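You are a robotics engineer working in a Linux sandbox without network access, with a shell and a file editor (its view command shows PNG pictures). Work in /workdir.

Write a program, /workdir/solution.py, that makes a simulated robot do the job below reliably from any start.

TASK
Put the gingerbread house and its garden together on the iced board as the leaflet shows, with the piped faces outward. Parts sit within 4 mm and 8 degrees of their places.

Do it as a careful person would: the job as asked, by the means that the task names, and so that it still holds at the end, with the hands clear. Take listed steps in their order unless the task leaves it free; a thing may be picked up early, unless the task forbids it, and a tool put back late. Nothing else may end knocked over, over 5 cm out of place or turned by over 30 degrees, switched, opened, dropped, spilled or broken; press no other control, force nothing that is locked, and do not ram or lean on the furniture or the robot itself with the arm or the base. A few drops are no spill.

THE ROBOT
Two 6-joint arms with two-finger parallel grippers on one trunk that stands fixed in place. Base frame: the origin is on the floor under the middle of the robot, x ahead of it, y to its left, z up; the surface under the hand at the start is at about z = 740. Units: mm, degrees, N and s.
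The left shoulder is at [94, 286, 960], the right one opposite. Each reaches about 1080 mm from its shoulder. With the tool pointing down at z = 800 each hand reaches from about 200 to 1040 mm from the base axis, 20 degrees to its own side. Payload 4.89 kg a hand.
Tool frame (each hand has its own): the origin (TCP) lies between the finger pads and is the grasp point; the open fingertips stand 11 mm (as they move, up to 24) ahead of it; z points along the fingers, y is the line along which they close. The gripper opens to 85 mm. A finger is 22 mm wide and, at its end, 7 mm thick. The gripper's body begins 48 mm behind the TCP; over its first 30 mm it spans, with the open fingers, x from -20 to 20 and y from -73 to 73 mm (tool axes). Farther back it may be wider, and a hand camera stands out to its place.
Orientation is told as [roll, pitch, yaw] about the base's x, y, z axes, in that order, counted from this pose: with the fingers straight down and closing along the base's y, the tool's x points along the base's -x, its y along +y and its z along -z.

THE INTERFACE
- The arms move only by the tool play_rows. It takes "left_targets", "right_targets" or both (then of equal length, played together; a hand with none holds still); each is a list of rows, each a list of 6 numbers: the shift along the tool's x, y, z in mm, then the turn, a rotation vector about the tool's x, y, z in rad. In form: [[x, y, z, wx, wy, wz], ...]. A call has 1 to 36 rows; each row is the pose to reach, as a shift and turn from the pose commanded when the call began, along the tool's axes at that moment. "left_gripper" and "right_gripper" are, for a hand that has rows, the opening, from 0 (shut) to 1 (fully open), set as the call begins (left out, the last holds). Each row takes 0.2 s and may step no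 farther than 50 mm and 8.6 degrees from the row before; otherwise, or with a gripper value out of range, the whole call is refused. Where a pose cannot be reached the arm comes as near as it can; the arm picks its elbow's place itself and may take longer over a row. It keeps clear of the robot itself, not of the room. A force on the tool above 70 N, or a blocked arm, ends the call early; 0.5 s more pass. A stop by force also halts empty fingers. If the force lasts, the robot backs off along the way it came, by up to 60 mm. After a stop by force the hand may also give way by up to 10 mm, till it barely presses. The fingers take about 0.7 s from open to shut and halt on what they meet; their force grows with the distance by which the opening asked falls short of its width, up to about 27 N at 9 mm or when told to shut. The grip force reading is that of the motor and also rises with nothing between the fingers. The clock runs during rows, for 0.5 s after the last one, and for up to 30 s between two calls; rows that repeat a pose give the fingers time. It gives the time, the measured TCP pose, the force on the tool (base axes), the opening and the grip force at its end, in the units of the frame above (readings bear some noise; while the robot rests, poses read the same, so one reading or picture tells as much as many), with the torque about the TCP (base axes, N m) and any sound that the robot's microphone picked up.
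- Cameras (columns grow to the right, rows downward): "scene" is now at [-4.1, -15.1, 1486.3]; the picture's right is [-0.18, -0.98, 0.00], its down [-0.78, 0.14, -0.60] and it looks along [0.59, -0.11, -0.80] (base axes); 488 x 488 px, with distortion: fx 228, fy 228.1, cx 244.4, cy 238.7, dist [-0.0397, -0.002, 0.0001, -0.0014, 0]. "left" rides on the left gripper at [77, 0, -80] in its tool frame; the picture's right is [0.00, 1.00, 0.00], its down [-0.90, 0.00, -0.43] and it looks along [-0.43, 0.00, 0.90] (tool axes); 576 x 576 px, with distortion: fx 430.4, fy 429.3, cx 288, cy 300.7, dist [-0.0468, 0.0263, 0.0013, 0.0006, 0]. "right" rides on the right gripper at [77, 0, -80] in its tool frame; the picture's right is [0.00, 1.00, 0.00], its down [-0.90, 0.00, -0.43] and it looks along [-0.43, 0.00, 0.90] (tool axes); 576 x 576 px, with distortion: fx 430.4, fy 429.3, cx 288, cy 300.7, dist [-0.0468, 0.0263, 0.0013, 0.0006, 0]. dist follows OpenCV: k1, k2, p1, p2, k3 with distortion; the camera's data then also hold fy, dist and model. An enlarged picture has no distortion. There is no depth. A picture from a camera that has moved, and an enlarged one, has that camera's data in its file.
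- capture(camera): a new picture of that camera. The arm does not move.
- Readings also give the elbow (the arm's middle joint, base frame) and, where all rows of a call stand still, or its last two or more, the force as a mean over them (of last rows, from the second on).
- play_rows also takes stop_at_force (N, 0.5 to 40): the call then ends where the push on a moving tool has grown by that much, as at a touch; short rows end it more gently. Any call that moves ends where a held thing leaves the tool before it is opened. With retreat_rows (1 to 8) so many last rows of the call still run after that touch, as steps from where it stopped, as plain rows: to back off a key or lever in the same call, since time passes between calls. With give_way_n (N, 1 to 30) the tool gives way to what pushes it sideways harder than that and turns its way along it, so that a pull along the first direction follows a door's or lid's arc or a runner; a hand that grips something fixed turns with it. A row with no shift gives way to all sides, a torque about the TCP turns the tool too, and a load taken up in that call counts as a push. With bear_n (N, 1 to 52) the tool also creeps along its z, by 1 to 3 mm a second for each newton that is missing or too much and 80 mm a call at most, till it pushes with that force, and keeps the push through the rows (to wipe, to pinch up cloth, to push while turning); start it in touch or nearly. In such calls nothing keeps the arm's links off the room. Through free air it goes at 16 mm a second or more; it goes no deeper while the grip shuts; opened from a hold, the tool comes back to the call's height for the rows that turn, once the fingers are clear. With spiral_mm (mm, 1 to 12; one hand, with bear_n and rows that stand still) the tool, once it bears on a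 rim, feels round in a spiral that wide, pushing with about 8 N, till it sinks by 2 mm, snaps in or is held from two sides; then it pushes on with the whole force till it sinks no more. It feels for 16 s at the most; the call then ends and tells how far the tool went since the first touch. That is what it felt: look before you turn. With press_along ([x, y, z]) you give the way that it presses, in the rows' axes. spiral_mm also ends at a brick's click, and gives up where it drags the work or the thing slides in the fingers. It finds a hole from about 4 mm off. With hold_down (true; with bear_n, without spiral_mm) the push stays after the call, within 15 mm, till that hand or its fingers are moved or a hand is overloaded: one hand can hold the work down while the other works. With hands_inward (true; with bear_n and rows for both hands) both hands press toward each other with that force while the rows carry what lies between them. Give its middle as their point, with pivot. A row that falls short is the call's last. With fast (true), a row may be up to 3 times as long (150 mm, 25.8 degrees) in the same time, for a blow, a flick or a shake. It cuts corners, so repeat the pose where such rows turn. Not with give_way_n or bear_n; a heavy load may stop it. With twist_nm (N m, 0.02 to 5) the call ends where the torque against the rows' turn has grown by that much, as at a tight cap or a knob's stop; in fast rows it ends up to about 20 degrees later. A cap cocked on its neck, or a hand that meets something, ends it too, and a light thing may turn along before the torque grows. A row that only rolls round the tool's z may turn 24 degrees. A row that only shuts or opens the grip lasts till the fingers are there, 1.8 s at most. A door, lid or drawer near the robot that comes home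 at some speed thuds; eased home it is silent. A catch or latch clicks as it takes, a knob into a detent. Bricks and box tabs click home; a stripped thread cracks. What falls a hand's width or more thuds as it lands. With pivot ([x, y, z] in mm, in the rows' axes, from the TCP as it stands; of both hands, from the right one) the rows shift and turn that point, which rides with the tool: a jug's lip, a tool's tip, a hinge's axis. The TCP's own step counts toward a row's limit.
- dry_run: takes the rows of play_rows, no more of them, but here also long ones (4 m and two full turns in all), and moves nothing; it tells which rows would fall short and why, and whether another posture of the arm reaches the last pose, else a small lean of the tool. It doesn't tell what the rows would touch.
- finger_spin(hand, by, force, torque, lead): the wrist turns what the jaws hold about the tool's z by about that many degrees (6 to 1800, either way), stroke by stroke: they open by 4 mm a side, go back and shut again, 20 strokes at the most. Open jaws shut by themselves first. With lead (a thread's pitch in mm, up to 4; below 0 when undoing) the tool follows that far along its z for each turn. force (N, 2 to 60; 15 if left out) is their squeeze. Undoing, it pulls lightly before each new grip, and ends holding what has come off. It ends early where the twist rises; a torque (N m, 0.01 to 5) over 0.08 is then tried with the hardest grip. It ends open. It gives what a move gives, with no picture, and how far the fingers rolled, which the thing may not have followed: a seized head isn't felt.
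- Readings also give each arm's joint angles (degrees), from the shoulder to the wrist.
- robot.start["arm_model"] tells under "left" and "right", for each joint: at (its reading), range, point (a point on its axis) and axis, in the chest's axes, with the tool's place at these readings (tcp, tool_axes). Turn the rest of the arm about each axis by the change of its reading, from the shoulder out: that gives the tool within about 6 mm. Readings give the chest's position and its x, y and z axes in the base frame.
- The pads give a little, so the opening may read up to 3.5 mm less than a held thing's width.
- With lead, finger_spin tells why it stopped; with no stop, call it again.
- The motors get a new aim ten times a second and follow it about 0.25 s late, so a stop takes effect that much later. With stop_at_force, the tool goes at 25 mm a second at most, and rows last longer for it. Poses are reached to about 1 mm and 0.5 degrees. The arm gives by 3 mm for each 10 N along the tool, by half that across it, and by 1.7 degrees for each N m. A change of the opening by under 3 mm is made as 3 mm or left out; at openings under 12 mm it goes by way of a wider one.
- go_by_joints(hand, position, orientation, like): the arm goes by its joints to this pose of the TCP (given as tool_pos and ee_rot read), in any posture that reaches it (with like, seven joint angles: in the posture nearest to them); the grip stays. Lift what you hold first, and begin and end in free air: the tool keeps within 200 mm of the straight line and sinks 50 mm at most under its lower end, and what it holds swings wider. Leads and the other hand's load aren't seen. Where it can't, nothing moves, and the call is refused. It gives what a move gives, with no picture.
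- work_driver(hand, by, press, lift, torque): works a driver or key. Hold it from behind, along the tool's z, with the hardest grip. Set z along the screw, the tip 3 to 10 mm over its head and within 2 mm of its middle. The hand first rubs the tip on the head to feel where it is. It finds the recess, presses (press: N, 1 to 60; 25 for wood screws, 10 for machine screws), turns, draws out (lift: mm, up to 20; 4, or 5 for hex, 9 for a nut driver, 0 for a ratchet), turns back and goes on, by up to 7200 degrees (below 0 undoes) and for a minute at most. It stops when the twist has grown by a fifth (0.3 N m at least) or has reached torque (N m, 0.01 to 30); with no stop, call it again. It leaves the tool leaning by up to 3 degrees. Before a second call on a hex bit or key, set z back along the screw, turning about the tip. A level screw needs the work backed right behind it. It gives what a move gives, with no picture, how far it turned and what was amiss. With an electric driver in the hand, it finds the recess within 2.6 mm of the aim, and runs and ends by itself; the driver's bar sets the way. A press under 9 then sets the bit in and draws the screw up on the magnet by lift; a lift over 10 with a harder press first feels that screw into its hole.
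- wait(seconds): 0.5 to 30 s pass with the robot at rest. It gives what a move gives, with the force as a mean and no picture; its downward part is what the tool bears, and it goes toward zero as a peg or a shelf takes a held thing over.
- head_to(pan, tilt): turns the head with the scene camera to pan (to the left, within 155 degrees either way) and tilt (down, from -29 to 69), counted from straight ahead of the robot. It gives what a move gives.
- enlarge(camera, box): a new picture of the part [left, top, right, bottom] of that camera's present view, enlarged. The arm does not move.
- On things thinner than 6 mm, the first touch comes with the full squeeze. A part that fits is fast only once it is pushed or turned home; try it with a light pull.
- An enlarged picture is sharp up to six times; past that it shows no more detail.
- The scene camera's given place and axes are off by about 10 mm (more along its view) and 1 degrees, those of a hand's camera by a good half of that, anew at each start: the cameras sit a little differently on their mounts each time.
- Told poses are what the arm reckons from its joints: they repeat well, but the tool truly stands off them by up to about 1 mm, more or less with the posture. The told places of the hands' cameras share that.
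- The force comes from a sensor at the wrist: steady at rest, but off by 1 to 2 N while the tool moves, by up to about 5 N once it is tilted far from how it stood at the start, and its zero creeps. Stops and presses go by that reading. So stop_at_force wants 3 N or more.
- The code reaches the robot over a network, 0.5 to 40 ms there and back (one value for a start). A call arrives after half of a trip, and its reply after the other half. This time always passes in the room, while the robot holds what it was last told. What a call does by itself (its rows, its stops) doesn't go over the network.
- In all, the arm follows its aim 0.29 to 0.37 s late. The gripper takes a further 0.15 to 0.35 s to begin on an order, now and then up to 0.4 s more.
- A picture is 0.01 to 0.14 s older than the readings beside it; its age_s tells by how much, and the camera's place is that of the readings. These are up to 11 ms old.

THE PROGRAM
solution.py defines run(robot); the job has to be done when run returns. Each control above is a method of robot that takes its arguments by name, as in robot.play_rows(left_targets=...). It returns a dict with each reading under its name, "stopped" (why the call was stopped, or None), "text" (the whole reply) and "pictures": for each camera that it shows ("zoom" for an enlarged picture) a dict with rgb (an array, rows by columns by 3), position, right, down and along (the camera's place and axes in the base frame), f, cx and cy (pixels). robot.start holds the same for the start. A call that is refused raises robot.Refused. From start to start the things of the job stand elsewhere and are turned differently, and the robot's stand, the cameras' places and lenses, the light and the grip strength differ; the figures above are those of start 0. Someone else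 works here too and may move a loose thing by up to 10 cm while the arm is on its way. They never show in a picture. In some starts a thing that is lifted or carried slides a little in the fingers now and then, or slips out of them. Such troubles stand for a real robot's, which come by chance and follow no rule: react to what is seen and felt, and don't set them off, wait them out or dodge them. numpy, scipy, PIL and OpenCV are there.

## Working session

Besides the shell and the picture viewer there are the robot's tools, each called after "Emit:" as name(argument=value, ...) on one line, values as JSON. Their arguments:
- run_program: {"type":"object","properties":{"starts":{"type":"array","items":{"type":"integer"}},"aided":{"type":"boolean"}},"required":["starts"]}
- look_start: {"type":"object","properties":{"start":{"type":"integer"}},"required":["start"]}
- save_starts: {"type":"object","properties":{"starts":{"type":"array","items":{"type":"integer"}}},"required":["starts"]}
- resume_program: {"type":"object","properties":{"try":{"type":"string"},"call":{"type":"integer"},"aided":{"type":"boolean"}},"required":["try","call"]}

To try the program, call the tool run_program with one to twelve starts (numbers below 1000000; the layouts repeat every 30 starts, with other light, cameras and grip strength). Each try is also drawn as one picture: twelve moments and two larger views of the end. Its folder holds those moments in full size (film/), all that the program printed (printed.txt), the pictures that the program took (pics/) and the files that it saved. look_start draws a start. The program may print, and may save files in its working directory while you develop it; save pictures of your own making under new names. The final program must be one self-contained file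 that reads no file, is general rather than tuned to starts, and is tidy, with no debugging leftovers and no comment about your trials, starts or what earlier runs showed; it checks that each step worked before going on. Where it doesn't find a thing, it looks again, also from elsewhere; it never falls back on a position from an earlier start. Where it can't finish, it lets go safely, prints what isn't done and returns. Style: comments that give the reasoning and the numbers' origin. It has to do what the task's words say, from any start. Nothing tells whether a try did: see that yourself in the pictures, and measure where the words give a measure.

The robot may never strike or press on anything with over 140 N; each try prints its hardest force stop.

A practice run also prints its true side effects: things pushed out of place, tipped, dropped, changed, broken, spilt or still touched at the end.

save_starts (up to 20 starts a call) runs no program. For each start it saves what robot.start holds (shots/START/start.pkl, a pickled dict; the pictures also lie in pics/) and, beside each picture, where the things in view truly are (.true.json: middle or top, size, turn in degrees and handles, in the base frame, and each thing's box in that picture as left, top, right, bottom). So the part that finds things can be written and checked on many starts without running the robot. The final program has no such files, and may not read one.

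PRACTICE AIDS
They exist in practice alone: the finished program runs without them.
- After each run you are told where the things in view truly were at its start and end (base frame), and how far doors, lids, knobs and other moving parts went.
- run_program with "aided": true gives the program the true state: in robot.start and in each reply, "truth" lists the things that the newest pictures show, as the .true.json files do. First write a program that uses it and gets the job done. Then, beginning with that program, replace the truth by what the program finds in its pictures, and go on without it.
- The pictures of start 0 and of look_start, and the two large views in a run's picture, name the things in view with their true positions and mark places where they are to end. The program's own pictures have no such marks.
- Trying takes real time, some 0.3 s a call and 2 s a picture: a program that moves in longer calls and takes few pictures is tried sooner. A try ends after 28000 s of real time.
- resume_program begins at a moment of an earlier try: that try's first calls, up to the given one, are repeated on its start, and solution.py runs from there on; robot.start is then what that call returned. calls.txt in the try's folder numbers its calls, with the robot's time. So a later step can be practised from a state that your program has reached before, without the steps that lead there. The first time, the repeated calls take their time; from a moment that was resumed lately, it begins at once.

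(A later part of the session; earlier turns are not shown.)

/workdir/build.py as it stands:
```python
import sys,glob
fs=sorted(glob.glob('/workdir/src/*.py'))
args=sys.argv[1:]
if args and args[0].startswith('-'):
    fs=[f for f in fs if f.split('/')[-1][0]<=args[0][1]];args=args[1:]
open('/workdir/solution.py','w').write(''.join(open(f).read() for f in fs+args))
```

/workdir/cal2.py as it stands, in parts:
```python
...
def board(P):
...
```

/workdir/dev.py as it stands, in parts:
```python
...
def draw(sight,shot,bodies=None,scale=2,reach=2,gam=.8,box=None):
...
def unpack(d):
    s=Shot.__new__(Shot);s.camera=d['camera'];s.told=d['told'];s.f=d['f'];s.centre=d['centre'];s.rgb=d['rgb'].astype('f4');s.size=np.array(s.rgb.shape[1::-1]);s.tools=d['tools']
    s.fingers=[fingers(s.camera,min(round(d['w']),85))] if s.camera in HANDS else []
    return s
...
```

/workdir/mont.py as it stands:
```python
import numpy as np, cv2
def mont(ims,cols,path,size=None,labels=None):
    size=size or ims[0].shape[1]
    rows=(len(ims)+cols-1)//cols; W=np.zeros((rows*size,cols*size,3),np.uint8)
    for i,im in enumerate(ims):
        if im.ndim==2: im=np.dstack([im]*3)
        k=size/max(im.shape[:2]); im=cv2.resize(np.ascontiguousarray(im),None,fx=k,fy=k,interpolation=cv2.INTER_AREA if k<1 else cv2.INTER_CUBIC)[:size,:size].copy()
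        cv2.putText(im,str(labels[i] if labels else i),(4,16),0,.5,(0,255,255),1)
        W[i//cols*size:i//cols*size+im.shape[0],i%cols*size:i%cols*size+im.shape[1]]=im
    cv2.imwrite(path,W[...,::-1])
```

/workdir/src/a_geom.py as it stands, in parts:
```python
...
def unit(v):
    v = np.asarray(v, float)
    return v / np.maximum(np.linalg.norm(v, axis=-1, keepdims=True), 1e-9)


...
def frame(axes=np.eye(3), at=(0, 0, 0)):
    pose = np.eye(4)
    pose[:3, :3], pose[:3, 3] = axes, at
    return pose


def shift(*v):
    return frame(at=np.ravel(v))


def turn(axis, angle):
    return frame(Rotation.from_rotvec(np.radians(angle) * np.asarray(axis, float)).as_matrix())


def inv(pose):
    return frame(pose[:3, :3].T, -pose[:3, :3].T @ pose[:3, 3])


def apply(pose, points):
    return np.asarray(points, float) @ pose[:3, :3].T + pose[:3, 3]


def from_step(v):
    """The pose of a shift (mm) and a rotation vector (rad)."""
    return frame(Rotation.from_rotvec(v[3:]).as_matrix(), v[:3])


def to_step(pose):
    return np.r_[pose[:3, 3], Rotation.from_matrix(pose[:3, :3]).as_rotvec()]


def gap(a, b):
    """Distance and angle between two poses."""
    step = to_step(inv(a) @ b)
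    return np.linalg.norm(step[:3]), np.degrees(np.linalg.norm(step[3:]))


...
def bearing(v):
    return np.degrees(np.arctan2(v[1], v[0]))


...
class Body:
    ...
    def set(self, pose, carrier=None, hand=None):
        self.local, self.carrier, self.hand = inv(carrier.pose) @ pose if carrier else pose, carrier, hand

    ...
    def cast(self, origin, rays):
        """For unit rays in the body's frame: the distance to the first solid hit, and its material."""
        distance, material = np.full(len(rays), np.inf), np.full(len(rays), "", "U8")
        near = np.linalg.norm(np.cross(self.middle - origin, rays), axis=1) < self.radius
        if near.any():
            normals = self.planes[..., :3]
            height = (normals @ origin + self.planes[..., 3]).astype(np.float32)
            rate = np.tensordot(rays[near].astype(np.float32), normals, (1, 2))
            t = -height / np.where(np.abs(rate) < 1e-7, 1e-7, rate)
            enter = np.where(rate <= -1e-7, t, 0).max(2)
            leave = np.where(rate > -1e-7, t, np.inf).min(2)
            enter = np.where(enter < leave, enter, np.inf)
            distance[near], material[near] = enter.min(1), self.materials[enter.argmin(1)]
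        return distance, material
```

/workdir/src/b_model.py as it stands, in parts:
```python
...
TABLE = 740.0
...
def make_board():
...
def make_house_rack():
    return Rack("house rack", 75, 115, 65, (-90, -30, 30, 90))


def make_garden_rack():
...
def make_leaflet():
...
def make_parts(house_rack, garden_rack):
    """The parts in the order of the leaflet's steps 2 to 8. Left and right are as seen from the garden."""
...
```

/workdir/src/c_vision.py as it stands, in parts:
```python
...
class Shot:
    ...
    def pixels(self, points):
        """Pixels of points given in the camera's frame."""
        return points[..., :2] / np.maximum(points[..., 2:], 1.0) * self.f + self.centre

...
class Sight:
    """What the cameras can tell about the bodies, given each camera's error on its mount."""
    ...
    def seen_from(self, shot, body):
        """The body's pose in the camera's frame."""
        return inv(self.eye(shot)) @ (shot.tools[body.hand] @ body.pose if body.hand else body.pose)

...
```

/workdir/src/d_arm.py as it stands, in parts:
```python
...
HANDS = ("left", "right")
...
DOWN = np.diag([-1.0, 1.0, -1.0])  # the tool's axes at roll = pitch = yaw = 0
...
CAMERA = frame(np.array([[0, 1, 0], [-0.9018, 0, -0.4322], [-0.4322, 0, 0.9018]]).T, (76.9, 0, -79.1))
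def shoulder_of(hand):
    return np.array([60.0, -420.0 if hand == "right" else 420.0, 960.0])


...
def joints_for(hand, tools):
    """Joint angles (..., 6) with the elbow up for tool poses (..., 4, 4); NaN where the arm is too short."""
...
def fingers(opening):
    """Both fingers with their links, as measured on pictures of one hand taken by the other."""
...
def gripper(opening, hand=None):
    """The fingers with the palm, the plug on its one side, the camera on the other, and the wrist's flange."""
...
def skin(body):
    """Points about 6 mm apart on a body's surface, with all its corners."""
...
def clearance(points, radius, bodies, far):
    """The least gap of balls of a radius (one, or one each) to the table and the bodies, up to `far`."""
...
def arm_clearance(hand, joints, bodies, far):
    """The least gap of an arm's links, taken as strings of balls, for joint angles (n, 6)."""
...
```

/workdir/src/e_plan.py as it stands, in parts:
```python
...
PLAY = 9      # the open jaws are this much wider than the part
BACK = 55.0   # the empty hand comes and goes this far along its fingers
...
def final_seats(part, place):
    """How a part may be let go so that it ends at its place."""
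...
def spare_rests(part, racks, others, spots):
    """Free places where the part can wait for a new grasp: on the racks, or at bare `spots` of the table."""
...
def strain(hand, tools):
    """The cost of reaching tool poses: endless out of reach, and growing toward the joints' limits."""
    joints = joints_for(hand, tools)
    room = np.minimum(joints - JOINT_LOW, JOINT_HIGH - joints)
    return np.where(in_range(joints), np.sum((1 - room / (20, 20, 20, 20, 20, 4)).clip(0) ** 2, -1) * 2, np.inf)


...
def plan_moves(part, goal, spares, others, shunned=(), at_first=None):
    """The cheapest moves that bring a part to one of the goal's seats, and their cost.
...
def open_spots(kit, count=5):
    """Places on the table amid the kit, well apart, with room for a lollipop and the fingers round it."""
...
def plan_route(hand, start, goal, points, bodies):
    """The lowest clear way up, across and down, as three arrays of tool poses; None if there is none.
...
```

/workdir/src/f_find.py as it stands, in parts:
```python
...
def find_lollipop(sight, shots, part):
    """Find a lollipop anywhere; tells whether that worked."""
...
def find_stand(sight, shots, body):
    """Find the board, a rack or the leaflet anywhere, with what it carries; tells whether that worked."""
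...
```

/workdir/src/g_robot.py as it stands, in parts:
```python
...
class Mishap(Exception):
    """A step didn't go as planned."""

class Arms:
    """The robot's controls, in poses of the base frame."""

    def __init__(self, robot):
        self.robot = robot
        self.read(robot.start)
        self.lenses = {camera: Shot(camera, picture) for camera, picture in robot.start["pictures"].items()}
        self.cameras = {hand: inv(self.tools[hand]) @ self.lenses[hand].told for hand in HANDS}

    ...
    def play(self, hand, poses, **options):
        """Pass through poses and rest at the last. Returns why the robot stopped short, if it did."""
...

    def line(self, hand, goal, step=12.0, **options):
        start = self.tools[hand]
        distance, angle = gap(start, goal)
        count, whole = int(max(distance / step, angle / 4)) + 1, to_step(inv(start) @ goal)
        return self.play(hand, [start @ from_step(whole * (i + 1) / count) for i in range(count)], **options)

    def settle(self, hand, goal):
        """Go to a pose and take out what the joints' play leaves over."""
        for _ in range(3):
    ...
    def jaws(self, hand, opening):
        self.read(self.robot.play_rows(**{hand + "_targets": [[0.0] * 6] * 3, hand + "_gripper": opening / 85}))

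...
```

```bash
cd /workdir; sed -i 's/enter = np.where(enter < leave, enter, np.inf)/enter = np.where((0 < enter) \& (enter < leave), enter, np.inf)/' src/a_geom.py
cat > src/h_cell.py <<'E'


# ----------------------------------------------------------- moving and looking
# One hand works while the other waits high at its own side and lends its camera. That second view matters:
# a hand's own camera sees the biscuit that it holds edge-on.

SIDE = {"left": 1, "right": -1}
OTHER = {"left": "right", "right": "left"}
AHEAD = 25.6  # a hand's camera looks this much farther ahead than its fingers point
# Spreads for Sight.fit.
STANDING = (3, 3, 0.3, 0, 0, 1)         # a rack or the board, near where it was last seen
SLOTTED = (2.5, 1, 0.4, 3, 0.4, 1)      # a biscuit, in the play of its slot
ASKANCE = (0.7, 0.7, 0.7, 0.12, 0.12, 0.12)  # a far camera, whose arm's errors show at that distance


def camera_at(place, azimuth, tilt):
    """The tool pose that puts its camera at a place, looking some degrees off straight down toward an azimuth."""
    return shift(place) @ turn(Z, azimuth) @ turn(Y, AHEAD - tilt) @ frame(DOWN) @ shift(-CAMERA[:3, 3])


class Cell:
    """The robot and the kit as far as it is known, with the ways of moving among it and of seeing it."""

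    def __init__(self, robot):
        self.arms = Arms(robot)
        self.board, self.racks = make_board(), [make_house_rack(), make_garden_rack()]
        self.kit = [self.board, *self.racks, make_leaflet()]
        self.parts = make_parts(*self.racks)
        self.sight = Sight(self.kit + self.parts)

    def obstacles(self, without=None):
        return [body for body in self.sight.bodies if body.pose is not None and not body.hand and body is not without]

    def load(self, hand):
        return next((part for part in self.parts if part.hand == hand), None)

    def travel(self, hand, goal):
        """Take a hand, with what it holds, up, across and down to a pose."""
        points, load = skin(gripper(round(self.arms.width(hand))))[::2], self.load(hand)
        if load:
            points = np.r_[points, apply(load.pose, skin(load))]
        legs = plan_route(hand, self.arms.tools[hand], goal, points, self.obstacles())
        if legs is None:
            raise Mishap(f"the {hand} hand has no clear way")
        self.arms.must(self.arms.play(hand, np.concatenate(legs)))

    def watch(self, hand, point):
        """Take a hand to its lookout, out of the other's way, with a point well within its picture."""
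        place = np.array([450, 500 * SIDE[hand], 1330])
        ray = point - place
        now = self.arms.tools[hand] @ CAMERA
        if np.linalg.norm(now[:3, 3] - place) > 20 or unit(ray) @ now[:3, 2] < np.cos(np.radians(13)):
            tilt = np.degrees(np.arccos(-unit(ray)[2]))
            self.travel(hand, camera_at(place, np.clip(bearing(ray), -110, 110), min(tilt + 5, 60)))

    def close_up(self, camera, point, radius):
        """An enlarged picture of what lies within a radius of a point; six times is the most that is sharp."""
        lens = self.arms.lenses[camera]
        told = self.arms.tools[camera] @ self.arms.cameras[camera] if camera in HANDS else lens.told
        seen = apply(inv(told @ self.sight.mounts[camera]), point)
        half = np.clip(radius * lens.f / seen[2], lens.size[0] / 12, lens.size[0] / 2 - 1)
        middle = lens.pixels(seen).clip(half, lens.size - half)
        return self.arms.shoot(camera, np.r_[middle - half, middle + half].round().tolist())

    def look(self, hand, point, radius=110):
        """Pictures of a place from the working hand and from the other hand's lookout."""
        self.watch(OTHER[hand], point)
        return [self.arms.shoot(hand), self.close_up(OTHER[hand], point, radius)]

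    def fit(self, shots, free, reaches=(16, 9, 4, 2)):
        """Fit bodies, with what they carry, to pictures; all but the first picture may be slightly askance."""
        bodies = [body for body in self.sight.bodies if body in free or body.carrier in free]
        mounts = dict(self.sight.mounts)
        shares = self.sight.fit(shots, bodies, {**free, **{shot.camera: ASKANCE for shot in shots[1:]}}, reaches)
        self.sight.mounts = mounts
        return shares

    def overviews(self):
        """Batches of pictures of the table from high above; each batch is from other places than the last."""
        batches = [[(560, 90, 0, 22), (600, 330, 0, 32), (450, 500, -50, 42)],
                   [(520, 450, 40, 32), (600, 200, -35, 10), (450, 500, -75, 25)],
                   [(640, 0, 20, 25), (500, 300, 90, 15), (450, 500, -20, 30)]]
        for batch in batches:
            shots = []
            for hand in HANDS:
                self.watch(OTHER[hand], np.array([750, 0, TABLE]))
                for x, y, azimuth, tilt in batch:
                    self.travel(hand, camera_at((x, y * SIDE[hand], 1340), azimuth * SIDE[hand], tilt))
                    shots.append(self.arms.shoot(hand))
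            yield shots

    def views(self, hand, point, distance, count):
        """Clear poses that show a point from a distance, with the wrist turned as differently as can be."""
        poses = [camera_at((0, 0, 0), azimuth, tilt)
                 for azimuth in range(-150, 151, 25) for tilt in (-10, 5, 20, 35, 50)]
        poses = np.array([shift(point - apply(pose @ CAMERA, (0, -0.1 * distance, distance))) @ pose for pose in poses])
        poses = [pose for pose in poses[strain(hand, poses) < 1]
                 if clearance(apply(pose, skin(gripper(85))), 0, self.obstacles(), 30) >= 30
                 and arm_clearance(hand, joints_for(hand, pose[None]), self.obstacles(), 40) >= 40]
        chosen = [frame(DOWN)]
        while poses and len(chosen) <= count:
            chosen.append(max(poses, key=lambda pose: min(gap(pose, other)[1] for other in chosen)))
        return sorted(chosen[1:], key=lambda pose: joints_for(hand, pose)[5])

    def survey(self):
        """Find the kit, and measure the hand cameras' mounts on it."""
        for hand in HANDS:  # nothing is known yet, so the hands first rise clear of the table
            self.arms.must(self.arms.line(hand, shift(0, 0, max(1200 - self.arms.tools[hand][2, 3], 0))
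                                          @ self.arms.tools[hand], 35))
        far = []
        for batch in self.overviews():
            far += batch
            if all([body.pose is not None or find_stand(self.sight, far, body) for body in self.kit]):
                break
        else:
            raise Mishap("the board, a rack or the leaflet is nowhere to be seen")
        near = []
        for hand in HANDS[::-1]:
            rack = min(self.racks, key=lambda body: np.linalg.norm(body.pose[:3, 3] - shoulder_of(hand)))
            self.watch(OTHER[hand], self.board.pose[:3, 3])
            for body, count in ((rack, 3), (self.board, 2)):
                for pose in self.views(hand, body.pose[:3, 3] + Z * 30, 330, count):
                    self.travel(hand, pose)
                    near.append(self.arms.shoot(hand))
        free = {**{body: (5, 5, 0.5, 0, 0, 1) for body in self.kit}, **self.sight.doubts}
        self.sight.fit(far + near, self.obstacles(), free, (14, 8, 4, 2))
        self.sight.doubts = {}
        for part in self.parts:
            if part.pose is None:
                find_lollipop(self.sight, far + near, part)
E
cat > src/i_job.py <<'E'


# --------------------------------------------------------------------- the job

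TOUCH = 5.0  # N; well above the force reading's error, and harmless to a biscuit


class Job(Cell):
    """Takes the parts to their places."""

    def measure(self, hand, part):
        """Look at a part that is at rest and refine its pose. Returns the share of its outline that matches."""
        shots = self.look(hand, apply(part.pose, part.middle))
        stands = {body: STANDING for body in self.kit[:3]
                  if body.distance(apply(inv(body.pose), part.pose[None, :3, 3]))[0] < 90}
        spread = {"lollipop": (2, 2, 2, 6, 6, 0), "candy": (3, 2, 2, 0, 2, 2), "roof": (2, 2, 2, 3, 2, 2)}
        return self.fit(shots, {**stands, part: spread.get(part.kind, SLOTTED)})[part]

    def take(self, part, move):
        hand, grasp, arms = move.hand, move.grasp, self.arms
        part.set(move.take.pose, part.carrier)
        self.watch(OTHER[hand], part.pose[:3, 3])
        arms.jaws(hand, grasp.width + PLAY)
        self.travel(hand, part.pose @ grasp.tool @ shift(0, 0, -BACK))
        if self.measure(hand, part) < 0.5:
            raise Mishap(f"the {part.name} isn't where it was")
        tool = part.pose @ grasp.tool
        if part.kind == "lollipop":  # only the ball's place matters to the fingers
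            tool[:3, :3] = (move.take.pose @ grasp.tool)[:3, :3]
            tool[:3, 3] = apply(frame(move.take.pose[:3, :3], part.pose[:3, 3]), grasp.tool[:3, 3])
        arms.must(arms.line(hand, tool @ shift(0, 0, -40)))
        arms.must(arms.line(hand, tool, 5, stop_at_force=TOUCH))
        arms.settle(hand, tool)
        # A lollipop dents from 8 N on; asking 3 mm less than its width gives 4 N.
        arms.jaws(hand, grasp.width - 3 if part.kind == "lollipop" else 0)
        held = inv(arms.tools[hand]) @ part.pose
        part.set(shift(0, -apply(held, (0, 0, 0) if part.kind == "lollipop" else part.middle)[1], 0) @ held, hand=hand)
        self.check_grip(hand, grasp)
        tool = arms.tools[hand]
        arms.must(arms.play(hand, polyline([tool, *(shift(v) @ tool for v in move.take.way)], 8)))

    def check_grip(self, hand, grasp):
        # The pads give by up to 3.5 mm; on a lollipop, by 2 mm, which is 1 mm short of what was asked.
        width = self.arms.width(hand)
        if not grasp.width - (2.6 if grasp.width == 23 else 3.6) < width < grasp.width + 1.5:
            raise Mishap(f"the {hand} hand holds nothing of the expected width")

    def sight_in(self, hand, part, stand, point):
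        """Look at a held part over its seat, and refine the poses of both."""
        shots = self.look(hand, point, 60 + part.radius * 0.7)
        spread = {"lollipop": (1.5, 1.5, 1.5, 8, 8, 0), "candy": (3, 1, 1, 0, 3, 3)}
        free = {part: spread.get(part.kind, (3, 0.7, 3, 0.7, 3, 0.7))}
        if stand:
            free[stand] = STANDING
        shares = self.fit(shots, free)
        if min(shares[body] for body in free) < 0.4:
            raise Mishap(f"the {part.name} or its seat isn't where it should be")

    def put(self, part, move):
        hand, arms, seat = move.hand, self.arms, move.put
        stand = next((body for body in self.kit[:3]
                      if np.all(np.abs(apply(inv(body.pose), seat.pose[:3, 3])[:2]) < body.half[:2])), None)
        on_stand = inv(stand.pose) @ seat.pose if stand else None

        def tool(way=np.zeros(3)):
            return shift(way) @ (stand.pose @ on_stand if stand else seat.pose) @ inv(part.pose)

        self.watch(OTHER[hand], seat.pose[:3, 3])
        self.travel(hand, tool(seat.way[-1]))
        self.check_grip(hand, move.grasp)
        point = apply(seat.pose, part.middle) + seat.way[0] / 2
        self.sight_in(hand, part, stand, point)
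        arms.must(arms.play(hand, polyline([arms.tools[hand], *map(tool, seat.way[::-1])], 8)))
        for attempt in range(3):
            arms.settle(hand, tool(seat.way[0]))
            self.sight_in(hand, part, stand, point)
            arms.settle(hand, tool(seat.way[0]))
            arms.line(hand, tool(), 2.5, stop_at_force=TOUCH)
            short = arms.tools[hand][2, 3] - tool()[2, 3]
            if short < 2.5:
                break
        else:
            raise Mishap(f"the {part.name} doesn't go into its seat")
        self.let_go(hand, part, move, stand)
        if move.last:
            part.set(self.board.pose @ part.place if part.kind in ("roof", "candy") else part.pose, self.board)
        self.measure(hand, part)

    def let_go(self, hand, part, move, stand):
        arms = self.arms
        part.set(arms.tools[hand] @ part.pose, stand)
        arms.jaws(hand, move.grasp.width + PLAY)
        arms.must(arms.line(hand, arms.tools[hand] @ shift(0, 0, -BACK), 6))

    def plan(self, part):
        others = self.obstacles(without=part)
        spares = spare_rests(part, self.racks, others, open_spots(self.kit))
        return plan_moves(part, final_seats(part, self.board.pose @ part.place), spares, others)[1]

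    def bring(self, part):
        moves = self.plan(part)
        if not moves:
            raise Mishap(f"no grasp brings the {part.name} to its place")
        for move in moves:
            self.take(part, move)
            self.put(part, move)


def run(robot):
    job = Job(robot)
    job.survey()
    for part in job.parts:
        job.bring(part)
E
python3 - <<'E'
p='/workdir/src/g_robot.py';s=open(p).read()
s=s.replace('''    def line(self, hand, goal, step=12.0, **options):
        start = self.tools[hand]
        distance, angle = gap(start, goal)
        count, whole = int(max(distance / step, angle / 4)) + 1, to_step(inv(start) @ goal)
        return self.play(hand, [start @ from_step(whole * (i + 1) / count) for i in range(count)], **options)
''','''    def line(self, hand, goal, step=12.0, **options):
        return self.play(hand, polyline([self.tools[hand], goal], step), **options)

    @staticmethod
    def must(stopped):
        if stopped:
            raise Mishap(f"the arm stopped: {stopped}")
''')
s=s.replace('''class Arms:''','''def polyline(corners, step):
    """Poses from the first corner through the others, at most `step` mm and 4 degrees apart."""
    poses = []
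    for start, end in zip(corners, corners[1:]):
        distance, angle = gap(start, end)
        count, whole = int(max(distance / step, angle / 4)) + 1, to_step(inv(start) @ end)
        poses += [start @ from_step(whole * (i + 1) / count) for i in range(count)]
    return poses


class Arms:''')
s=s.replace('''        self.read(self.robot.play_rows(**{hand + "_targets": [[0.0] * 6] * 3, hand + "_gripper": opening / 85}))''','''        self.read(self.robot.play_rows(**{hand + "_targets": [[0.0] * 6] * 3, hand + "_gripper": opening / 85}))''')
open(p,'w').write(s)
E
cat > hooks.py <<'E'


# ---- dev hooks
import pickle, time, traceback, os
np.set_printoptions(suppress=True, precision=2, linewidth=170)
_LOG = open('log.txt', 'w'); _N = [0]; _ROBOT = [None]; _JOB = [None]; _SHOTS = {}
def log(*a):
    print(*a, file=_LOG, flush=True)
def _deg(p): return to_step(p) * [1, 1, 1, 57.3, 57.3, 57.3]
def _state(S): return dict(mounts=dict(S.mounts), bodies={b.name: (b.local, b.carrier.name if b.carrier else None, b.hand) for b in S.bodies})
_shoot = Arms.shoot
def shoot(self, camera, box=None):
    s = _shoot(self, camera, box); s.n = len(_SHOTS); _SHOTS[s.n] = 1
    pickle.dump(dict(camera=camera, told=s.told, f=s.f, centre=s.centre, rgb=s.rgb.clip(0, 255).round().astype('u1'), tools=s.tools, w={h: self.width(h) for h in HANDS}), open('s%03d.pkl' % s.n, 'wb'))
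    return s
Arms.shoot = shoot
_fit = Sight.fit
def fit(self, shots, bodies, free, reaches=(10, 6, 3, 2)):
    if not _JOB[0] or self is not _JOB[0].sight or self.doubts and len(bodies) < 9: return _fit(self, shots, bodies, free, reaches)
    a = _state(self); r = _fit(self, shots, bodies, free, reaches); b = _state(self); _N[0] += 1
    pickle.dump(dict(before=a, after=b, shots=[s.n for s in shots], bodies=[x.name for x in bodies], free={getattr(k, 'name', k): v for k, v in free.items()}, reaches=reaches), open('f%03d.pkl' % _N[0], 'wb'))
    log('   fit', _N[0], [s.n for s in shots][:3], *['%s %s %.2f;' % (k.name, _deg(inv(a['bodies'][k.name][0]) @ k.local).round(1), r.get(k, -1)) if not isinstance(k, str) else '%s %s;' % (k, _deg(inv(a['mounts'][k]) @ self.mounts[k]).round(2)) for k in free])
    return r
Sight.fit = fit
_read = Arms.read
_CALL = [0]
def read(self, reply):
    r = _read(self, reply)
    if r: log('   STOP call', _CALL[0], r, reply['left_ft_force'], reply['right_ft_force'])
    if reply.get('sound'): log('   SOUND', reply['sound'])
    return r
Arms.read = read
class _Count:
    def __init__(s, r): s.r = r; s.start = r.start; s.Refused = r.Refused
    def __getattr__(s, k):
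        def f(**kw):
            _CALL[0] += 1; return getattr(s.r, k)(**kw)
        return f
def _wrap(cls, name, after=None):
    f = getattr(cls, name)
    def g(self, *a, **k):
        t = time.time(); log(name, 'call', _CALL[0], *[x.name if isinstance(x, Body) else (x.hand, 'last' if x.last else 'spare', 'tilt %d/%d' % tuple(np.degrees(np.arccos(-(s.pose @ x.grasp.tool)[2, 2].clip(-1, 1))) for s in (x.take, x.put))) if isinstance(x, Move) else x if isinstance(x, str) else '' for x in a])
        r = f(self, *a, **k)
        if after: after(self, r, *a)
        if time.time() - t > 15: log('  ', name, 'took %.0fs' % (time.time() - t))
        return r
    setattr(cls, name, g)
def _placed(job, r, part, move):
    if move.last: log('   => off', _deg(inv(job.board.pose @ part.place) @ part.pose))
def _surveyed(job, r):
    log('   mounts', *[_deg(job.sight.mounts[h]) for h in HANDS]); log('  ', *[(b.name, b.pose[:3, 3], round(bearing(b.pose[:3, 0]), 1)) for b in job.kit + job.parts[-2:] if b.pose is not None])
_wrap(Job, 'take', lambda j, r, p, m: log('   width %.1f force %.1f' % (j.arms.width(m.hand), j.arms.reading[m.hand + '_grip_force'])))
_wrap(Job, 'put', _placed); _wrap(Job, 'plan'); _wrap(Job, 'survey', _surveyed); _wrap(Job, 'let_go')
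_init = Job.__init__
def init(self, robot):
    _init(self, robot); _JOB[0] = self
Job.__init__ = init
_minit = Mishap.__init__
def minit(self, *a):
    log('MISHAP call', _CALL[0], *a); Exception.__init__(self, *a)
Mishap.__init__ = minit
_run = run
def run(robot):
    t = time.time()
    try: _run(_Count(robot))
    except Exception: log(traceback.format_exc()); print(traceback.format_exc()[-300:])
    log('real %.0fs' % (time.time() - t))
E
python3 build.py hooks.py; python3 -c "import solution"
```

```text
(no output)
```

Emit:
run_program(starts=[0])

```text
start 0: the program ran to its end; ended at 538 s after 331 calls; force stops 0; side effects: ginger short is still touched; picture: runs/016_start0/film.png
truly, at the start (base frame, mm): iced cake board middle [709.0, -69.0, 755.0], turned 101.0 degrees; gingerbread wall middle [814.0, -331.0, 785.0], turned 114.0 degrees; door gable middle [704.0, -379.0, 812.0], turned 114.0 degrees; gingerbread roof middle [659.0, 254.0, 797.0], turned 91.0 degrees; gingerbread wall middle [759.0, -355.0, 785.0], turned 114.0 degrees; window gable middle [649.0, -403.0, 812.0], turned 114.0 degrees; gingerbread roof middle [599.0, 253.0, 797.0], turned 91.0 degrees; tall tree biscuit middle [721.0, 185.0, 794.0], turned 91.0 degrees; short tree biscuit middle [718.0, 325.0, 780.0], turned 91.0 degrees; red lollipop middle [533.0, 270.0, 748.0], turned 9.0 degrees; yellow lollipop middle [899.0, 149.0, 748.0], turned -58.0 degrees; candy stick middle [834.0, 257.0, 765.0], turned 91.0 degrees; leaflet middle [392.0, -126.0, 873.0], turned 94.0 degrees; biscuit rack middle [732.0, -367.0, 751.0], turned 114.0 degrees; biscuit rack middle [719.0, 255.0, 752.0], turned 91.0 degrees
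truly, at the end (base frame, mm): iced cake board middle [709.0, -69.0, 755.0], turned 101.0 degrees; gingerbread wall middle [673.0, -36.0, 791.0], turned -170.0 degrees; door gable middle [721.0, -69.0, 819.0], turned 100.0 degrees; gingerbread roof middle [675.0, -40.0, 849.0], turned -169.0 degrees; gingerbread wall middle [688.0, -115.0, 791.0], turned 10.0 degrees; window gable middle [641.0, -83.0, 818.0], turned -79.0 degrees; gingerbread roof middle [689.0, -111.0, 849.0], turned 11.0 degrees; tall tree biscuit middle [778.0, -156.0, 800.0], turned 101.0 degrees; short tree biscuit middle [741.0, 38.0, 795.0], turned 102.0 degrees; gingerbread fence middle [719.0, 255.0, 768.0], turned 91.0 degrees; red lollipop middle [533.0, 270.0, 748.0], turned 9.0 degrees; yellow lollipop middle [899.0, 149.0, 748.0], turned -58.0 degrees; candy stick middle [681.0, -76.0, 887.0], turned -169.0 degrees; biscuit rack middle [719.0, 255.0, 752.0], turned 91.0 degrees; leaflet middle [392.0, -126.0, 873.0], turned 94.0 degrees; biscuit rack middle [732.0, -367.0, 751.0], turned 114.0 degrees
.py", line 1379, in bring
    self.put(part, move)
    ~~~~~~~~^^^^^^^^^^^^
  File "solution.py", line 1429, in g
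    r = f(self, *a, **k)
  File "solution.py", line 1356, in put
    raise Mishap(f"the {part.name} doesn't go into its seat")
<run_path>.Mishap: the short tree doesn't go into its seat
```

```bash
cd /workdir; cat runs/016_start0/log.txt | cut -c1-260
```

```text
survey call 0
   fit 1 [0, 1, 2] board [-3.7  2.8 -1.1  0.   0.   0. ] 0.85; house rack [ 0.5  0.6 -1.4  0.   0.   0.2] 0.98; garden rack [-2.6  1.6 -0.9  0.   0.  -0.1] 0.91; leaflet [ 0.5  1.8  2.4  0.   0.  -0.2] 0.84; left [-1.23 -5.1  -3.64 -0.61 -0.02  0.2 ]; right [-
   fit 2 [0, 1, 2] red lollipop [-0.  -0.1 -0.  -3.7 -0.7  0. ] 0.88;
   fit 3 [0, 1, 2] yellow lollipop [ 0.2  0.3  0.3 -2.8  0.4 -0. ] 0.88;
   mounts [-0.67 -1.8   2.81  0.09  0.4  -0.12] [  1.79  -0.97 -10.21  -0.07   0.36   0.32]
   ('board', array([710.84, -68.71, 738.87]), np.float64(100.9)) ('house rack', array([ 733.21, -367.22,  738.56]), np.float64(113.7)) ('garden rack', array([720.26, 256.59, 739.13]), np.float64(91.1)) ('leaflet', array([ 392.81, -124.79,  742.37]), np.float64
   survey took 103s
plan call 43 right wall
take call 43 right wall ('right', 'last', 'tilt 0/0')
   fit 4 [16, 17] house rack [ 0.2  1.   0.1  0.   0.  -0. ] 0.98; right wall [-0.1  0.   0.   0.  -0.1 -0.1] 0.95; left [-0.17 -0.2   0.09 -0.05 -0.03 -0.01];
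   width 6.5 force 26.6
   take took 25s
put call 56 right wall ('right', 'last', 'tilt 0/0')
   fit 5 [18, 19] right wall [ 0.6  1.3  0.8  0.7 -0.1  0.3] 0.86; board [-1.   0.5  0.   0.   0.   0. ] 0.82; left [-0.13  0.38 -0.31 -0.08 -0.02 -0.05];
   fit 6 [20, 21] right wall [ 0.2  0.4 -0.3  0.4  0.1  0.3] 0.92; board [-0.2  0.1  0.   0.   0.  -0. ] 0.79; left [-0.26  0.36 -0.57 -0.1  -0.04 -0.07];
let_go call 70 right right wall ('right', 'last', 'tilt 0/0') board
   fit 7 [22, 23] board [ 0.  -0.3 -0.1  0.   0.   0. ] 0.83; right wall [-1.  -0.8 -0.6 -0.1  0.2 -0.3] 0.99; left [-0.1   0.45 -0.48 -0.09 -0.04 -0.1 ];
   => off [-0.56 -0.78  0.25 -0.1  -0.14 -0.14]
   put took 27s
plan call 74 left wall
take call 74 left wall ('right', 'last', 'tilt 30/29')
   fit 8 [24, 25] house rack [0.1 0.3 0.2 0.  0.  0.1] 0.95; left wall [-0.2 -0.   0.1  0.1 -0.  -0. ] 0.84; left [-0.51 -0.15  0.2  -0.05 -0.07 -0.1 ];
   width 5.5 force 25.8
   take took 15s
put call 85 left wall ('right', 'last', 'tilt 30/29')
   fit 9 [26, 27] left wall [ 2.4 -0.4  0.2 -0.9  0.1  0.3] 0.81; board [ 1.7 -1.1 -0.2  0.   0.   0.1] 0.82; left [ 0.18  0.55 -0.85 -0.    0.04 -0.04];
   fit 10 [28, 29] left wall [ 0.2 -0.2 -0.4 -0.3 -0.1  0.1] 0.83; board [ 0.2  0.1 -0.2  0.   0.  -0.1] 0.79; left [ 0.11  0.34 -0.66 -0.01  0.04 -0.06];
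let_go call 99 right left wall ('right', 'last', 'tilt 30/29') board
   fit 11 [30, 31] board [-0.2 -0.4 -0.2  0.   0.   0. ] 0.83; left wall [-1.4  0.4 -0.7 -0.6  0.1 -0.1] 0.81; left [ 0.26  0.23 -0.63 -0.02  0.05 -0.08];
   => off [-0.76 -0.27 -0.41 -0.73 -0.06  0.07]
   put took 28s
plan call 103 door gable
take call 103 door gable ('right', 'last', 'tilt 0/0')
   fit 12 [32, 33] house rack [ 0.1 -0.2  0.   0.   0.  -0.1] 0.96; door gable [-0.1 -0.1 -0.  -0.  -0.1 -0. ] 0.95; left [-0.19 -0.33 -0.41 -0.03 -0.06 -0.08];
   width 5.2 force 24.7
put call 114 door gable ('right', 'last', 'tilt 0/0')
   fit 13 [34, 35] door gable [ 0.9 -0.4  0.9 -0.3  0.1  0.6] 0.81; board [-1.4  1.6  0.2  0.   0.  -0.1] 0.82; left [-0.03  0.54 -0.29 -0.06 -0.04 -0.03];
   fit 14 [36, 37] door gable [-0.1  0.1  0.1 -0.  -0.   0. ] 0.79; board [0.  0.1 0.2 0.  0.  0. ] 0.84; left [-0.16  0.48 -0.52 -0.06 -0.04 -0.04];
let_go call 128 right door gable ('right', 'last', 'tilt 0/0') board
   fit 15 [38, 39] board [-0.2 -0.1  0.3  0.   0.   0.1] 0.86; door gable [-0.6 -0.  -0.2 -0.   0.  -0.4] 0.69; left [-0.11  0.39 -0.62 -0.1  -0.05 -0.03];
   => off [-0.79 -0.76  1.05 -0.25 -0.01 -0.34]
   put took 33s
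plan call 132 window gable
take call 132 window gable ('right', 'last', 'tilt 0/0')
   fit 16 [40, 41] house rack [-0.2 -1.1 -0.2  0.   0.   0. ] 0.94; window gable [ 0.   0.3 -0.2 -0.2 -0.1 -0.1] 0.97; left [-0.11 -0.06 -0.28 -0.06  0.02  0.02];
   width 5.5 force 25.6
   take took 16s
put call 144 window gable ('right', 'last', 'tilt 0/0')
   fit 17 [42, 43] window gable [0.7 0.7 1.4 0.6 0.1 0.3] 0.74; board [ 0.7 -0.3 -0.1  0.   0.  -0. ] 0.70; left [ 0.27  0.07 -0.67 -0.1  -0.    0.01];
   fit 18 [44, 45] window gable [ 0.1  0.3  0.1  0.2 -0.1 -0. ] 0.78; board [-0.4 -0.4 -0.4  0.   0.   0. ] 0.72; left [ 0.14  0.16 -0.54 -0.1   0.01  0.  ];
let_go call 158 right window gable ('right', 'last', 'tilt 0/0') board
   fit 19 [46, 47] board [-0.4 -0.4 -0.3  0.   0.   0.1] 0.70; window gable [-1.3 -0.5 -0.2 -0.   0.  -0.3] 0.78; left [ 0.34  0.17 -0.55 -0.11  0.    0.  ];
   => off [-0.66 -0.8   1.33 -0.41 -0.1  -0.23]
   put took 38s
plan call 162 right roof
take call 162 right roof ('right', 'last', 'tilt 15/46')
   fit 20 [48, 49] garden rack [-2.   0.  -0.2  0.   0.  -0.1] 0.91; right roof [ 0.   0.   0.4 -0.1  0.   0.1] 0.81; left [ 0.52  0.93  0.21 -0.02 -0.21  0.06];
   width 5.5 force 25.4
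   take took 19s
put call 175 right roof ('right', 'last', 'tilt 15/46')
   fit 21 [50, 51] right roof [ 1.6 -0.7  0.7 -0.2 -0.3  0.1] 0.70; board [-0.5  1.4 -0.5  0.   0.  -0.1] 0.83; left [ 0.01  0.29 -0.57 -0.06 -0.07 -0.03];
   fit 22 [52, 53] right roof [ 0.2  0.7 -0.3  0.1  0.1 -0.7] 0.64; board [ 0.7  0.3 -0.1  0.   0.  -0.1] 0.86; left [-0.16  0.21 -0.5  -0.02 -0.09  0.03];
   STOP call 190 stopped in row 7 (right hand): the force on the tool changed by as much as was asked; the commanded pose now lies on the row's line, as far along as the tool got [-0.3, 1.0, -0.4] [1.6, 0.7, 1.8]
let_go call 190 right right roof ('right', 'last', 'tilt 15/46') board
   fit 23 [54, 55] board [-0.7 -0.3 -0.2  0.   0.   0.2] 0.83; right roof [-1.  -0.3  1.2 -0.   0.1  0.1] 0.87; left [-0.28  0.06 -0.62 -0.04 -0.07 -0.02];
   => off [-1.01 -0.34  1.24 -0.01  0.13  0.08]
   put took 38s
plan call 194 left roof
take call 194 left roof ('left', 'last', 'tilt 0/25')
   fit 24 [56, 57] garden rack [ 2.  -0.1  0.4  0.   0.   0.1] 1.00; left roof [-0.2  0.4  0.4 -0.3 -0.1 -0.2] 0.86; right [-0.08 -0.22 -0.3  -0.02  0.04 -0.03];
   width 5.2 force 24.7
   take took 25s
put call 206 left roof ('left', 'last', 'tilt 0/25')
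   fit 25 [58, 59] left roof [-1.4  0.8 -0.8 -0.2 -0.1  1.4] 0.66; board [ 2.8 -0.7 -0.2  0.   0.   0.1] 0.81; right [ 0.29 -0.3  -1.01  0.1   0.06 -0.13];
   fit 26 [60, 61] left roof [ 0.4  0.9 -0.6 -0.  -0.  -0.6] 0.71; board [-0.5 -0.  -0.1  0.   0.  -0. ] 0.82; right [ 0.27 -0.38 -1.22  0.11  0.05 -0.14];
let_go call 220 left left roof ('left', 'last', 'tilt 0/25') board
   fit 27 [62, 63] board [-0.8 -0.8 -0.2  0.   0.  -0.1] 0.78; left roof [ 0.8  0.1  0.4  0.6 -0.  -0.3] 0.99; right [-0.01 -0.33 -1.48  0.11 -0.01 -0.05];
   => off [ 0.75  0.06  0.44  0.63 -0.05 -0.28]
   put took 36s
plan call 224 candy stick
take call 224 candy stick ('left', 'last', 'tilt 0/0')
   fit 28 [64, 65] garden rack [-0.9  0.8 -0.   0.   0.   0. ] 0.99; candy stick [ 0.2 -0.2  0.4  0.   0.2 -0.2] 0.92; right [-0.18 -0.11 -0.44  0.04  0.03 -0.  ];
   width 9.5 force 27.0
   take took 18s
put call 236 candy stick ('left', 'last', 'tilt 0/0')
   fit 29 [66, 67] candy stick [-1.   0.9 -1.  -0.  -0.5 -0.3] 0.76; board [-0.   0.   0.3  0.   0.   0. ] 0.77; right [-0.16  0.04 -0.88  0.08  0.03 -0.03];
   fit 30 [68, 69] candy stick [ 0.   0.1 -0.1 -0.   0.1  0. ] 0.70; board [-0.3 -0.   0.   0.   0.  -0. ] 0.81; right [-0.17 -0.   -0.83  0.09  0.02 -0.07];
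let_go call 250 left candy stick ('left', 'last', 'tilt 0/0') board
   fit 31 [70, 71] candy stick [ 0.   0.5  2.2  0.  -0.  -0.3] 0.92; right [ 0.01 -0.13 -0.11  0.05 -0.01  0.01];
   => off [ 0.03  0.48  2.24  0.   -0.05 -0.32]
   put took 33s
plan call 254 tall tree
take call 254 tall tree ('right', 'last', 'tilt 15/15')
   fit 32 [72, 73] garden rack [-0.5 -0.9 -0.2  0.   0.  -0.1] 0.99; tall tree [-0.2  0.1  0.  -0.4  0.  -0.2] 0.92; left [-0.28  0.59  0.16 -0.05 -0.09 -0.02];
   width 6.5 force 26.3
   take took 23s
put call 268 tall tree ('right', 'last', 'tilt 15/15')
   fit 33 [74, 75] tall tree [ 0.4 -0.1 -0.5 -0.3  1.8  0. ] 0.79; board [ 1.3  1.5  0.2  0.   0.  -0.1] 0.76; left [-0.23 -0.29 -0.07  0.03 -0.02  0.03];
   fit 34 [76, 77] tall tree [-0.7  0.2 -0.1  0.1  0.9 -0.2] 0.75; board [ 0.8 -0.   0.1  0.   0.  -0. ] 0.88; left [-0.18 -0.4  -0.09  0.05 -0.02  0.06];
   STOP call 282 stopped in row 8 (right hand): the force on the tool changed by as much as was asked; the commanded pose now lies on the row's line, as far along as the tool got [-0.4, 1.0, 1.2] [0.4, 0.0, 0.7]
let_go call 282 right tall tree ('right', 'last', 'tilt 15/15') board
   fit 35 [78, 79] board [-0.4 -0.1  0.   0.   0.   0. ] 0.89; tall tree [ 4.1 -0.4 -0.1  0.4  0.1  0.2] 0.82; left [-0.24 -0.35 -0.23  0.04 -0.02  0.03];
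   => off [ 3.89 -0.67  1.57  0.08  0.13  0.39]
   put took 35s
plan call 286 short tree
take call 286 short tree ('left', 'last', 'tilt 15/15')
   fit 36 [80, 81] garden rack [0.7 0.7 0.2 0.  0.  0.1] 0.98; short tree [ 0.2 -0.3 -0.1 -0.4  0.  -0.7] 0.96; right [-0.09 -0.24 -0.19 -0.01  0.06  0.07];
   width 6.5 force 26.6
   take took 21s
put call 299 short tree ('left', 'last', 'tilt 15/15')
   fit 37 [82, 83] short tree [-0.8  0.7 -0.1 -0.9  0.2 -0.3] 0.76; board [-1.2 -0.4  0.4  0.   0.   0.3] 0.80; right [ 0.14 -0.01 -0.34  0.03  0.04  0.05];
   fit 38 [84, 85] short tree [-0.2  0.1  0.1  0.1 -0.3 -0.1] 0.86; board [-0.3 -0.1  0.2  0.   0.  -0.1] 0.93; right [ 0.18 -0.03 -0.27  0.02  0.02  0.07];
   STOP call 313 stopped in row 6 (left hand): the force on the tool changed by as much as was asked; the commanded pose now lies on the row's line, as far along as the tool got [-0.1, -0.2, 1.0] [0.9, 0.4, 0.8]
   fit 39 [86, 87] short tree [ 0.1  0.1  0.1  0.1  0.  -0. ] 0.84; board [ 0.1  0.2  0.1  0.   0.  -0.1] 0.87; right [ 0.18 -0.09 -0.29  0.    0.05  0.1 ];
   STOP call 322 stopped in row 5 (left hand): the force on the tool changed by as much as was asked; the commanded pose now lies on the row's line, as far along as the tool got [0.8, 1.1, 1.8] [0.7, 0.3, 0.2]
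   fit 40 [88, 89] short tree [-0.3  0.   0.5  0.1  0.8 -0. ] 0.79; board [0.1 0.1 0.1 0.  0.  0.1] 0.89; right [ 0.22 -0.07 -0.25 -0.    0.05  0.08];
   STOP call 331 stopped in row 5 (left hand): the force on the tool changed by as much as was asked; the commanded pose now lies on the row's line, as far along as the tool got [0.3, 0.6, 1.0] [0.9, 0.5, 0.6]
MISHAP call 331 the short tree doesn't go into its seat
Traceback (most recent call last):
  File "solution.py", line 1451, in run
    try: _run(_Count(robot))
         ~~~~^^^^^^^^^^^^^^^
  File "solution.py", line 1386, in run
    job.bring(part)
    ~~~~~~~~~^^^^^^
  File "solution.py", line 1379, in bring
    self.put(part, move)
    ~~~~~~~~^^^^^^^^^^^^
  File "solution.py", line 1429, in g
    r = f(self, *a, **k)
  File "solution.py", line 1356, in put
    raise Mishap(f"the {part.name} doesn't go into its seat")
<run_path>.Mishap: the short tree doesn't go into its seat

real 606s
```

View /workdir/runs/016_start0/film.png

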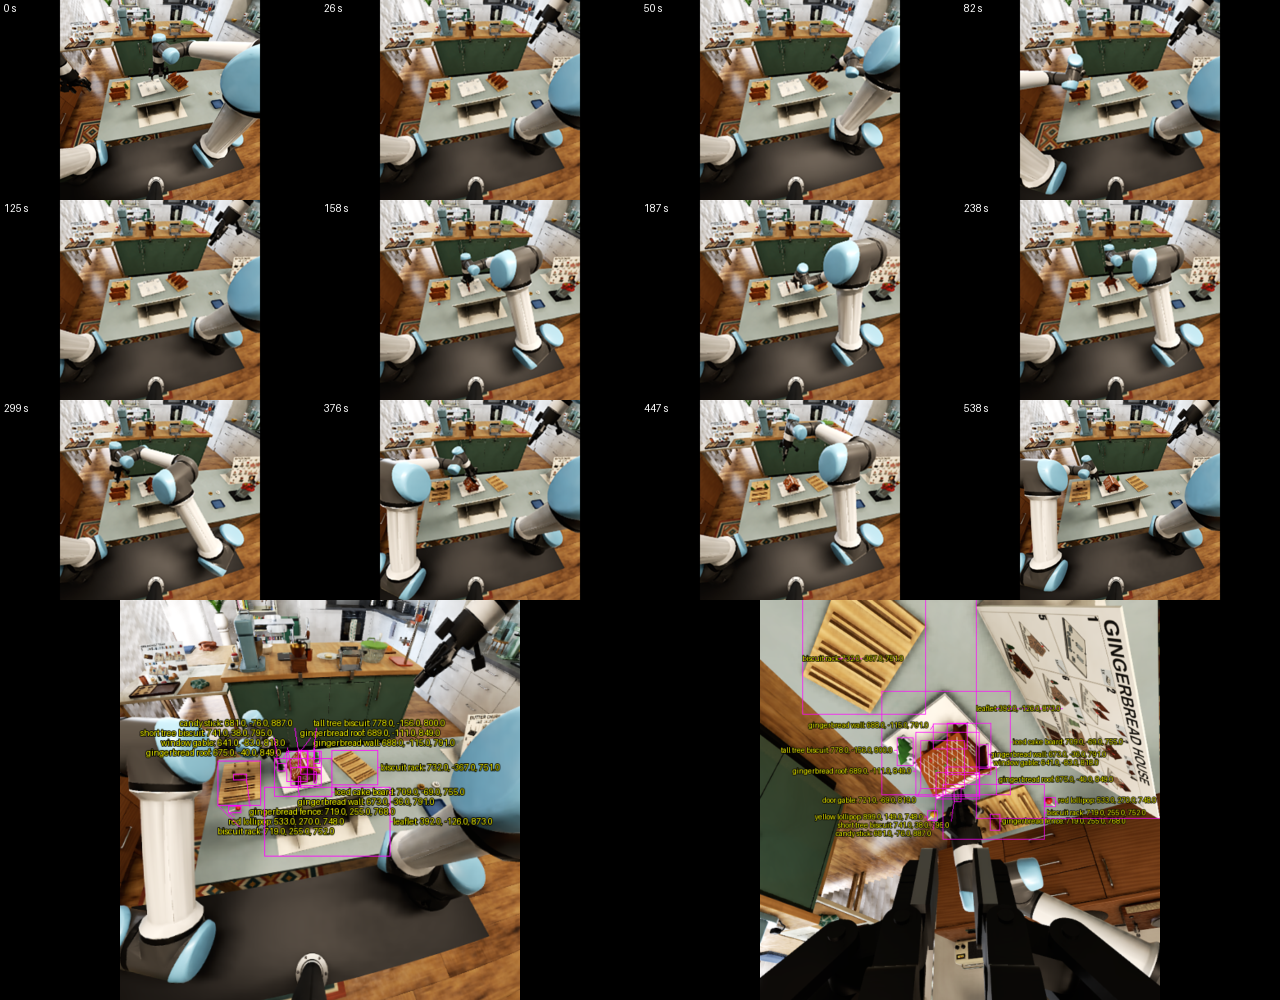

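```bash
cd /workdir; python3 - <<'E'
s=open('dev.py').read()
s=s.replace("s.fingers=[fingers(s.camera,min(round(d['w']),85))] if s.camera in HANDS else []","w=d['w'] if isinstance(d['w'],dict) else dict(left=85,right=85);s.grippers=[gripper(min(round(w[h]),85),h) for h in HANDS]")
s+='''
def rundir(r): return sorted(glob.glob('/workdir/runs/*'+str(r)))[-1]
def getshot(r,n): return unpack(pickle.load(open(rundir(r)+'/s%03d.pkl'%n,'rb')))
def getfit(r,n,when='after'):
    f=pickle.load(open(rundir(r)+'/f%03d.pkl'%n,'rb'))
    K=[make_board(),make_house_rack(),make_garden_rack(),make_leaflet()];S=Sight(K+make_parts(*K[1:3]));B={b.name:b for b in S.bodies}
    S.mounts=dict(f[when]['mounts']);S.doubts={}
    for k,(l,c,h) in f[when]['bodies'].items(): B[k].local,B[k].carrier,B[k].hand=l,B.get(c),h
    return S,B,[getshot(r,i) for i in f['shots']],f
def deg(p): return to_step(p)*[1,1,1,57.3,57.3,57.3]
'''
open('dev.py','w').write(s)
E
cat > vf.py <<'E'
# vf.py RUN size fit[:when[:partname]] ... -> pics/a.png
from dev import *
ims=[];lab=[];size=int(sys.argv[2])
for a in sys.argv[3:]:
    a=a.split(':');S,B,sh,f=getfit(sys.argv[1],int(a[0]),'before' if len(a)>1 and a[1]=='b' else 'after')
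    for k in sh[:3]:
        box=None
        if len(a)>2:
            b=[B[n] for n in B if a[2] in n][0];p=apply(S.seen_from(k,b),b.corners);px=k.pixels(p);c=(px.min(0)+px.max(0))/2;r=min(max(px.max(0)-px.min(0))*.5+50,288);c=c.clip(r,576-r);box=np.r_[c-r,c+r].astype(int)
        ims.append(draw(S,k,None,size/(576 if box is None else box[2]-box[0]),box=box));lab.append(a[0]+k.camera)
mont(ims,min(len(ims),max(2,1600//size)),'pics/a.png',size,lab)
E
export OMP_NUM_THREADS=1 OPENBLAS_NUM_THREADS=1; python3 vf.py 016_start0 500 34:a:tall 35:a:tall 39:a:short
```

```text
(no output)
```

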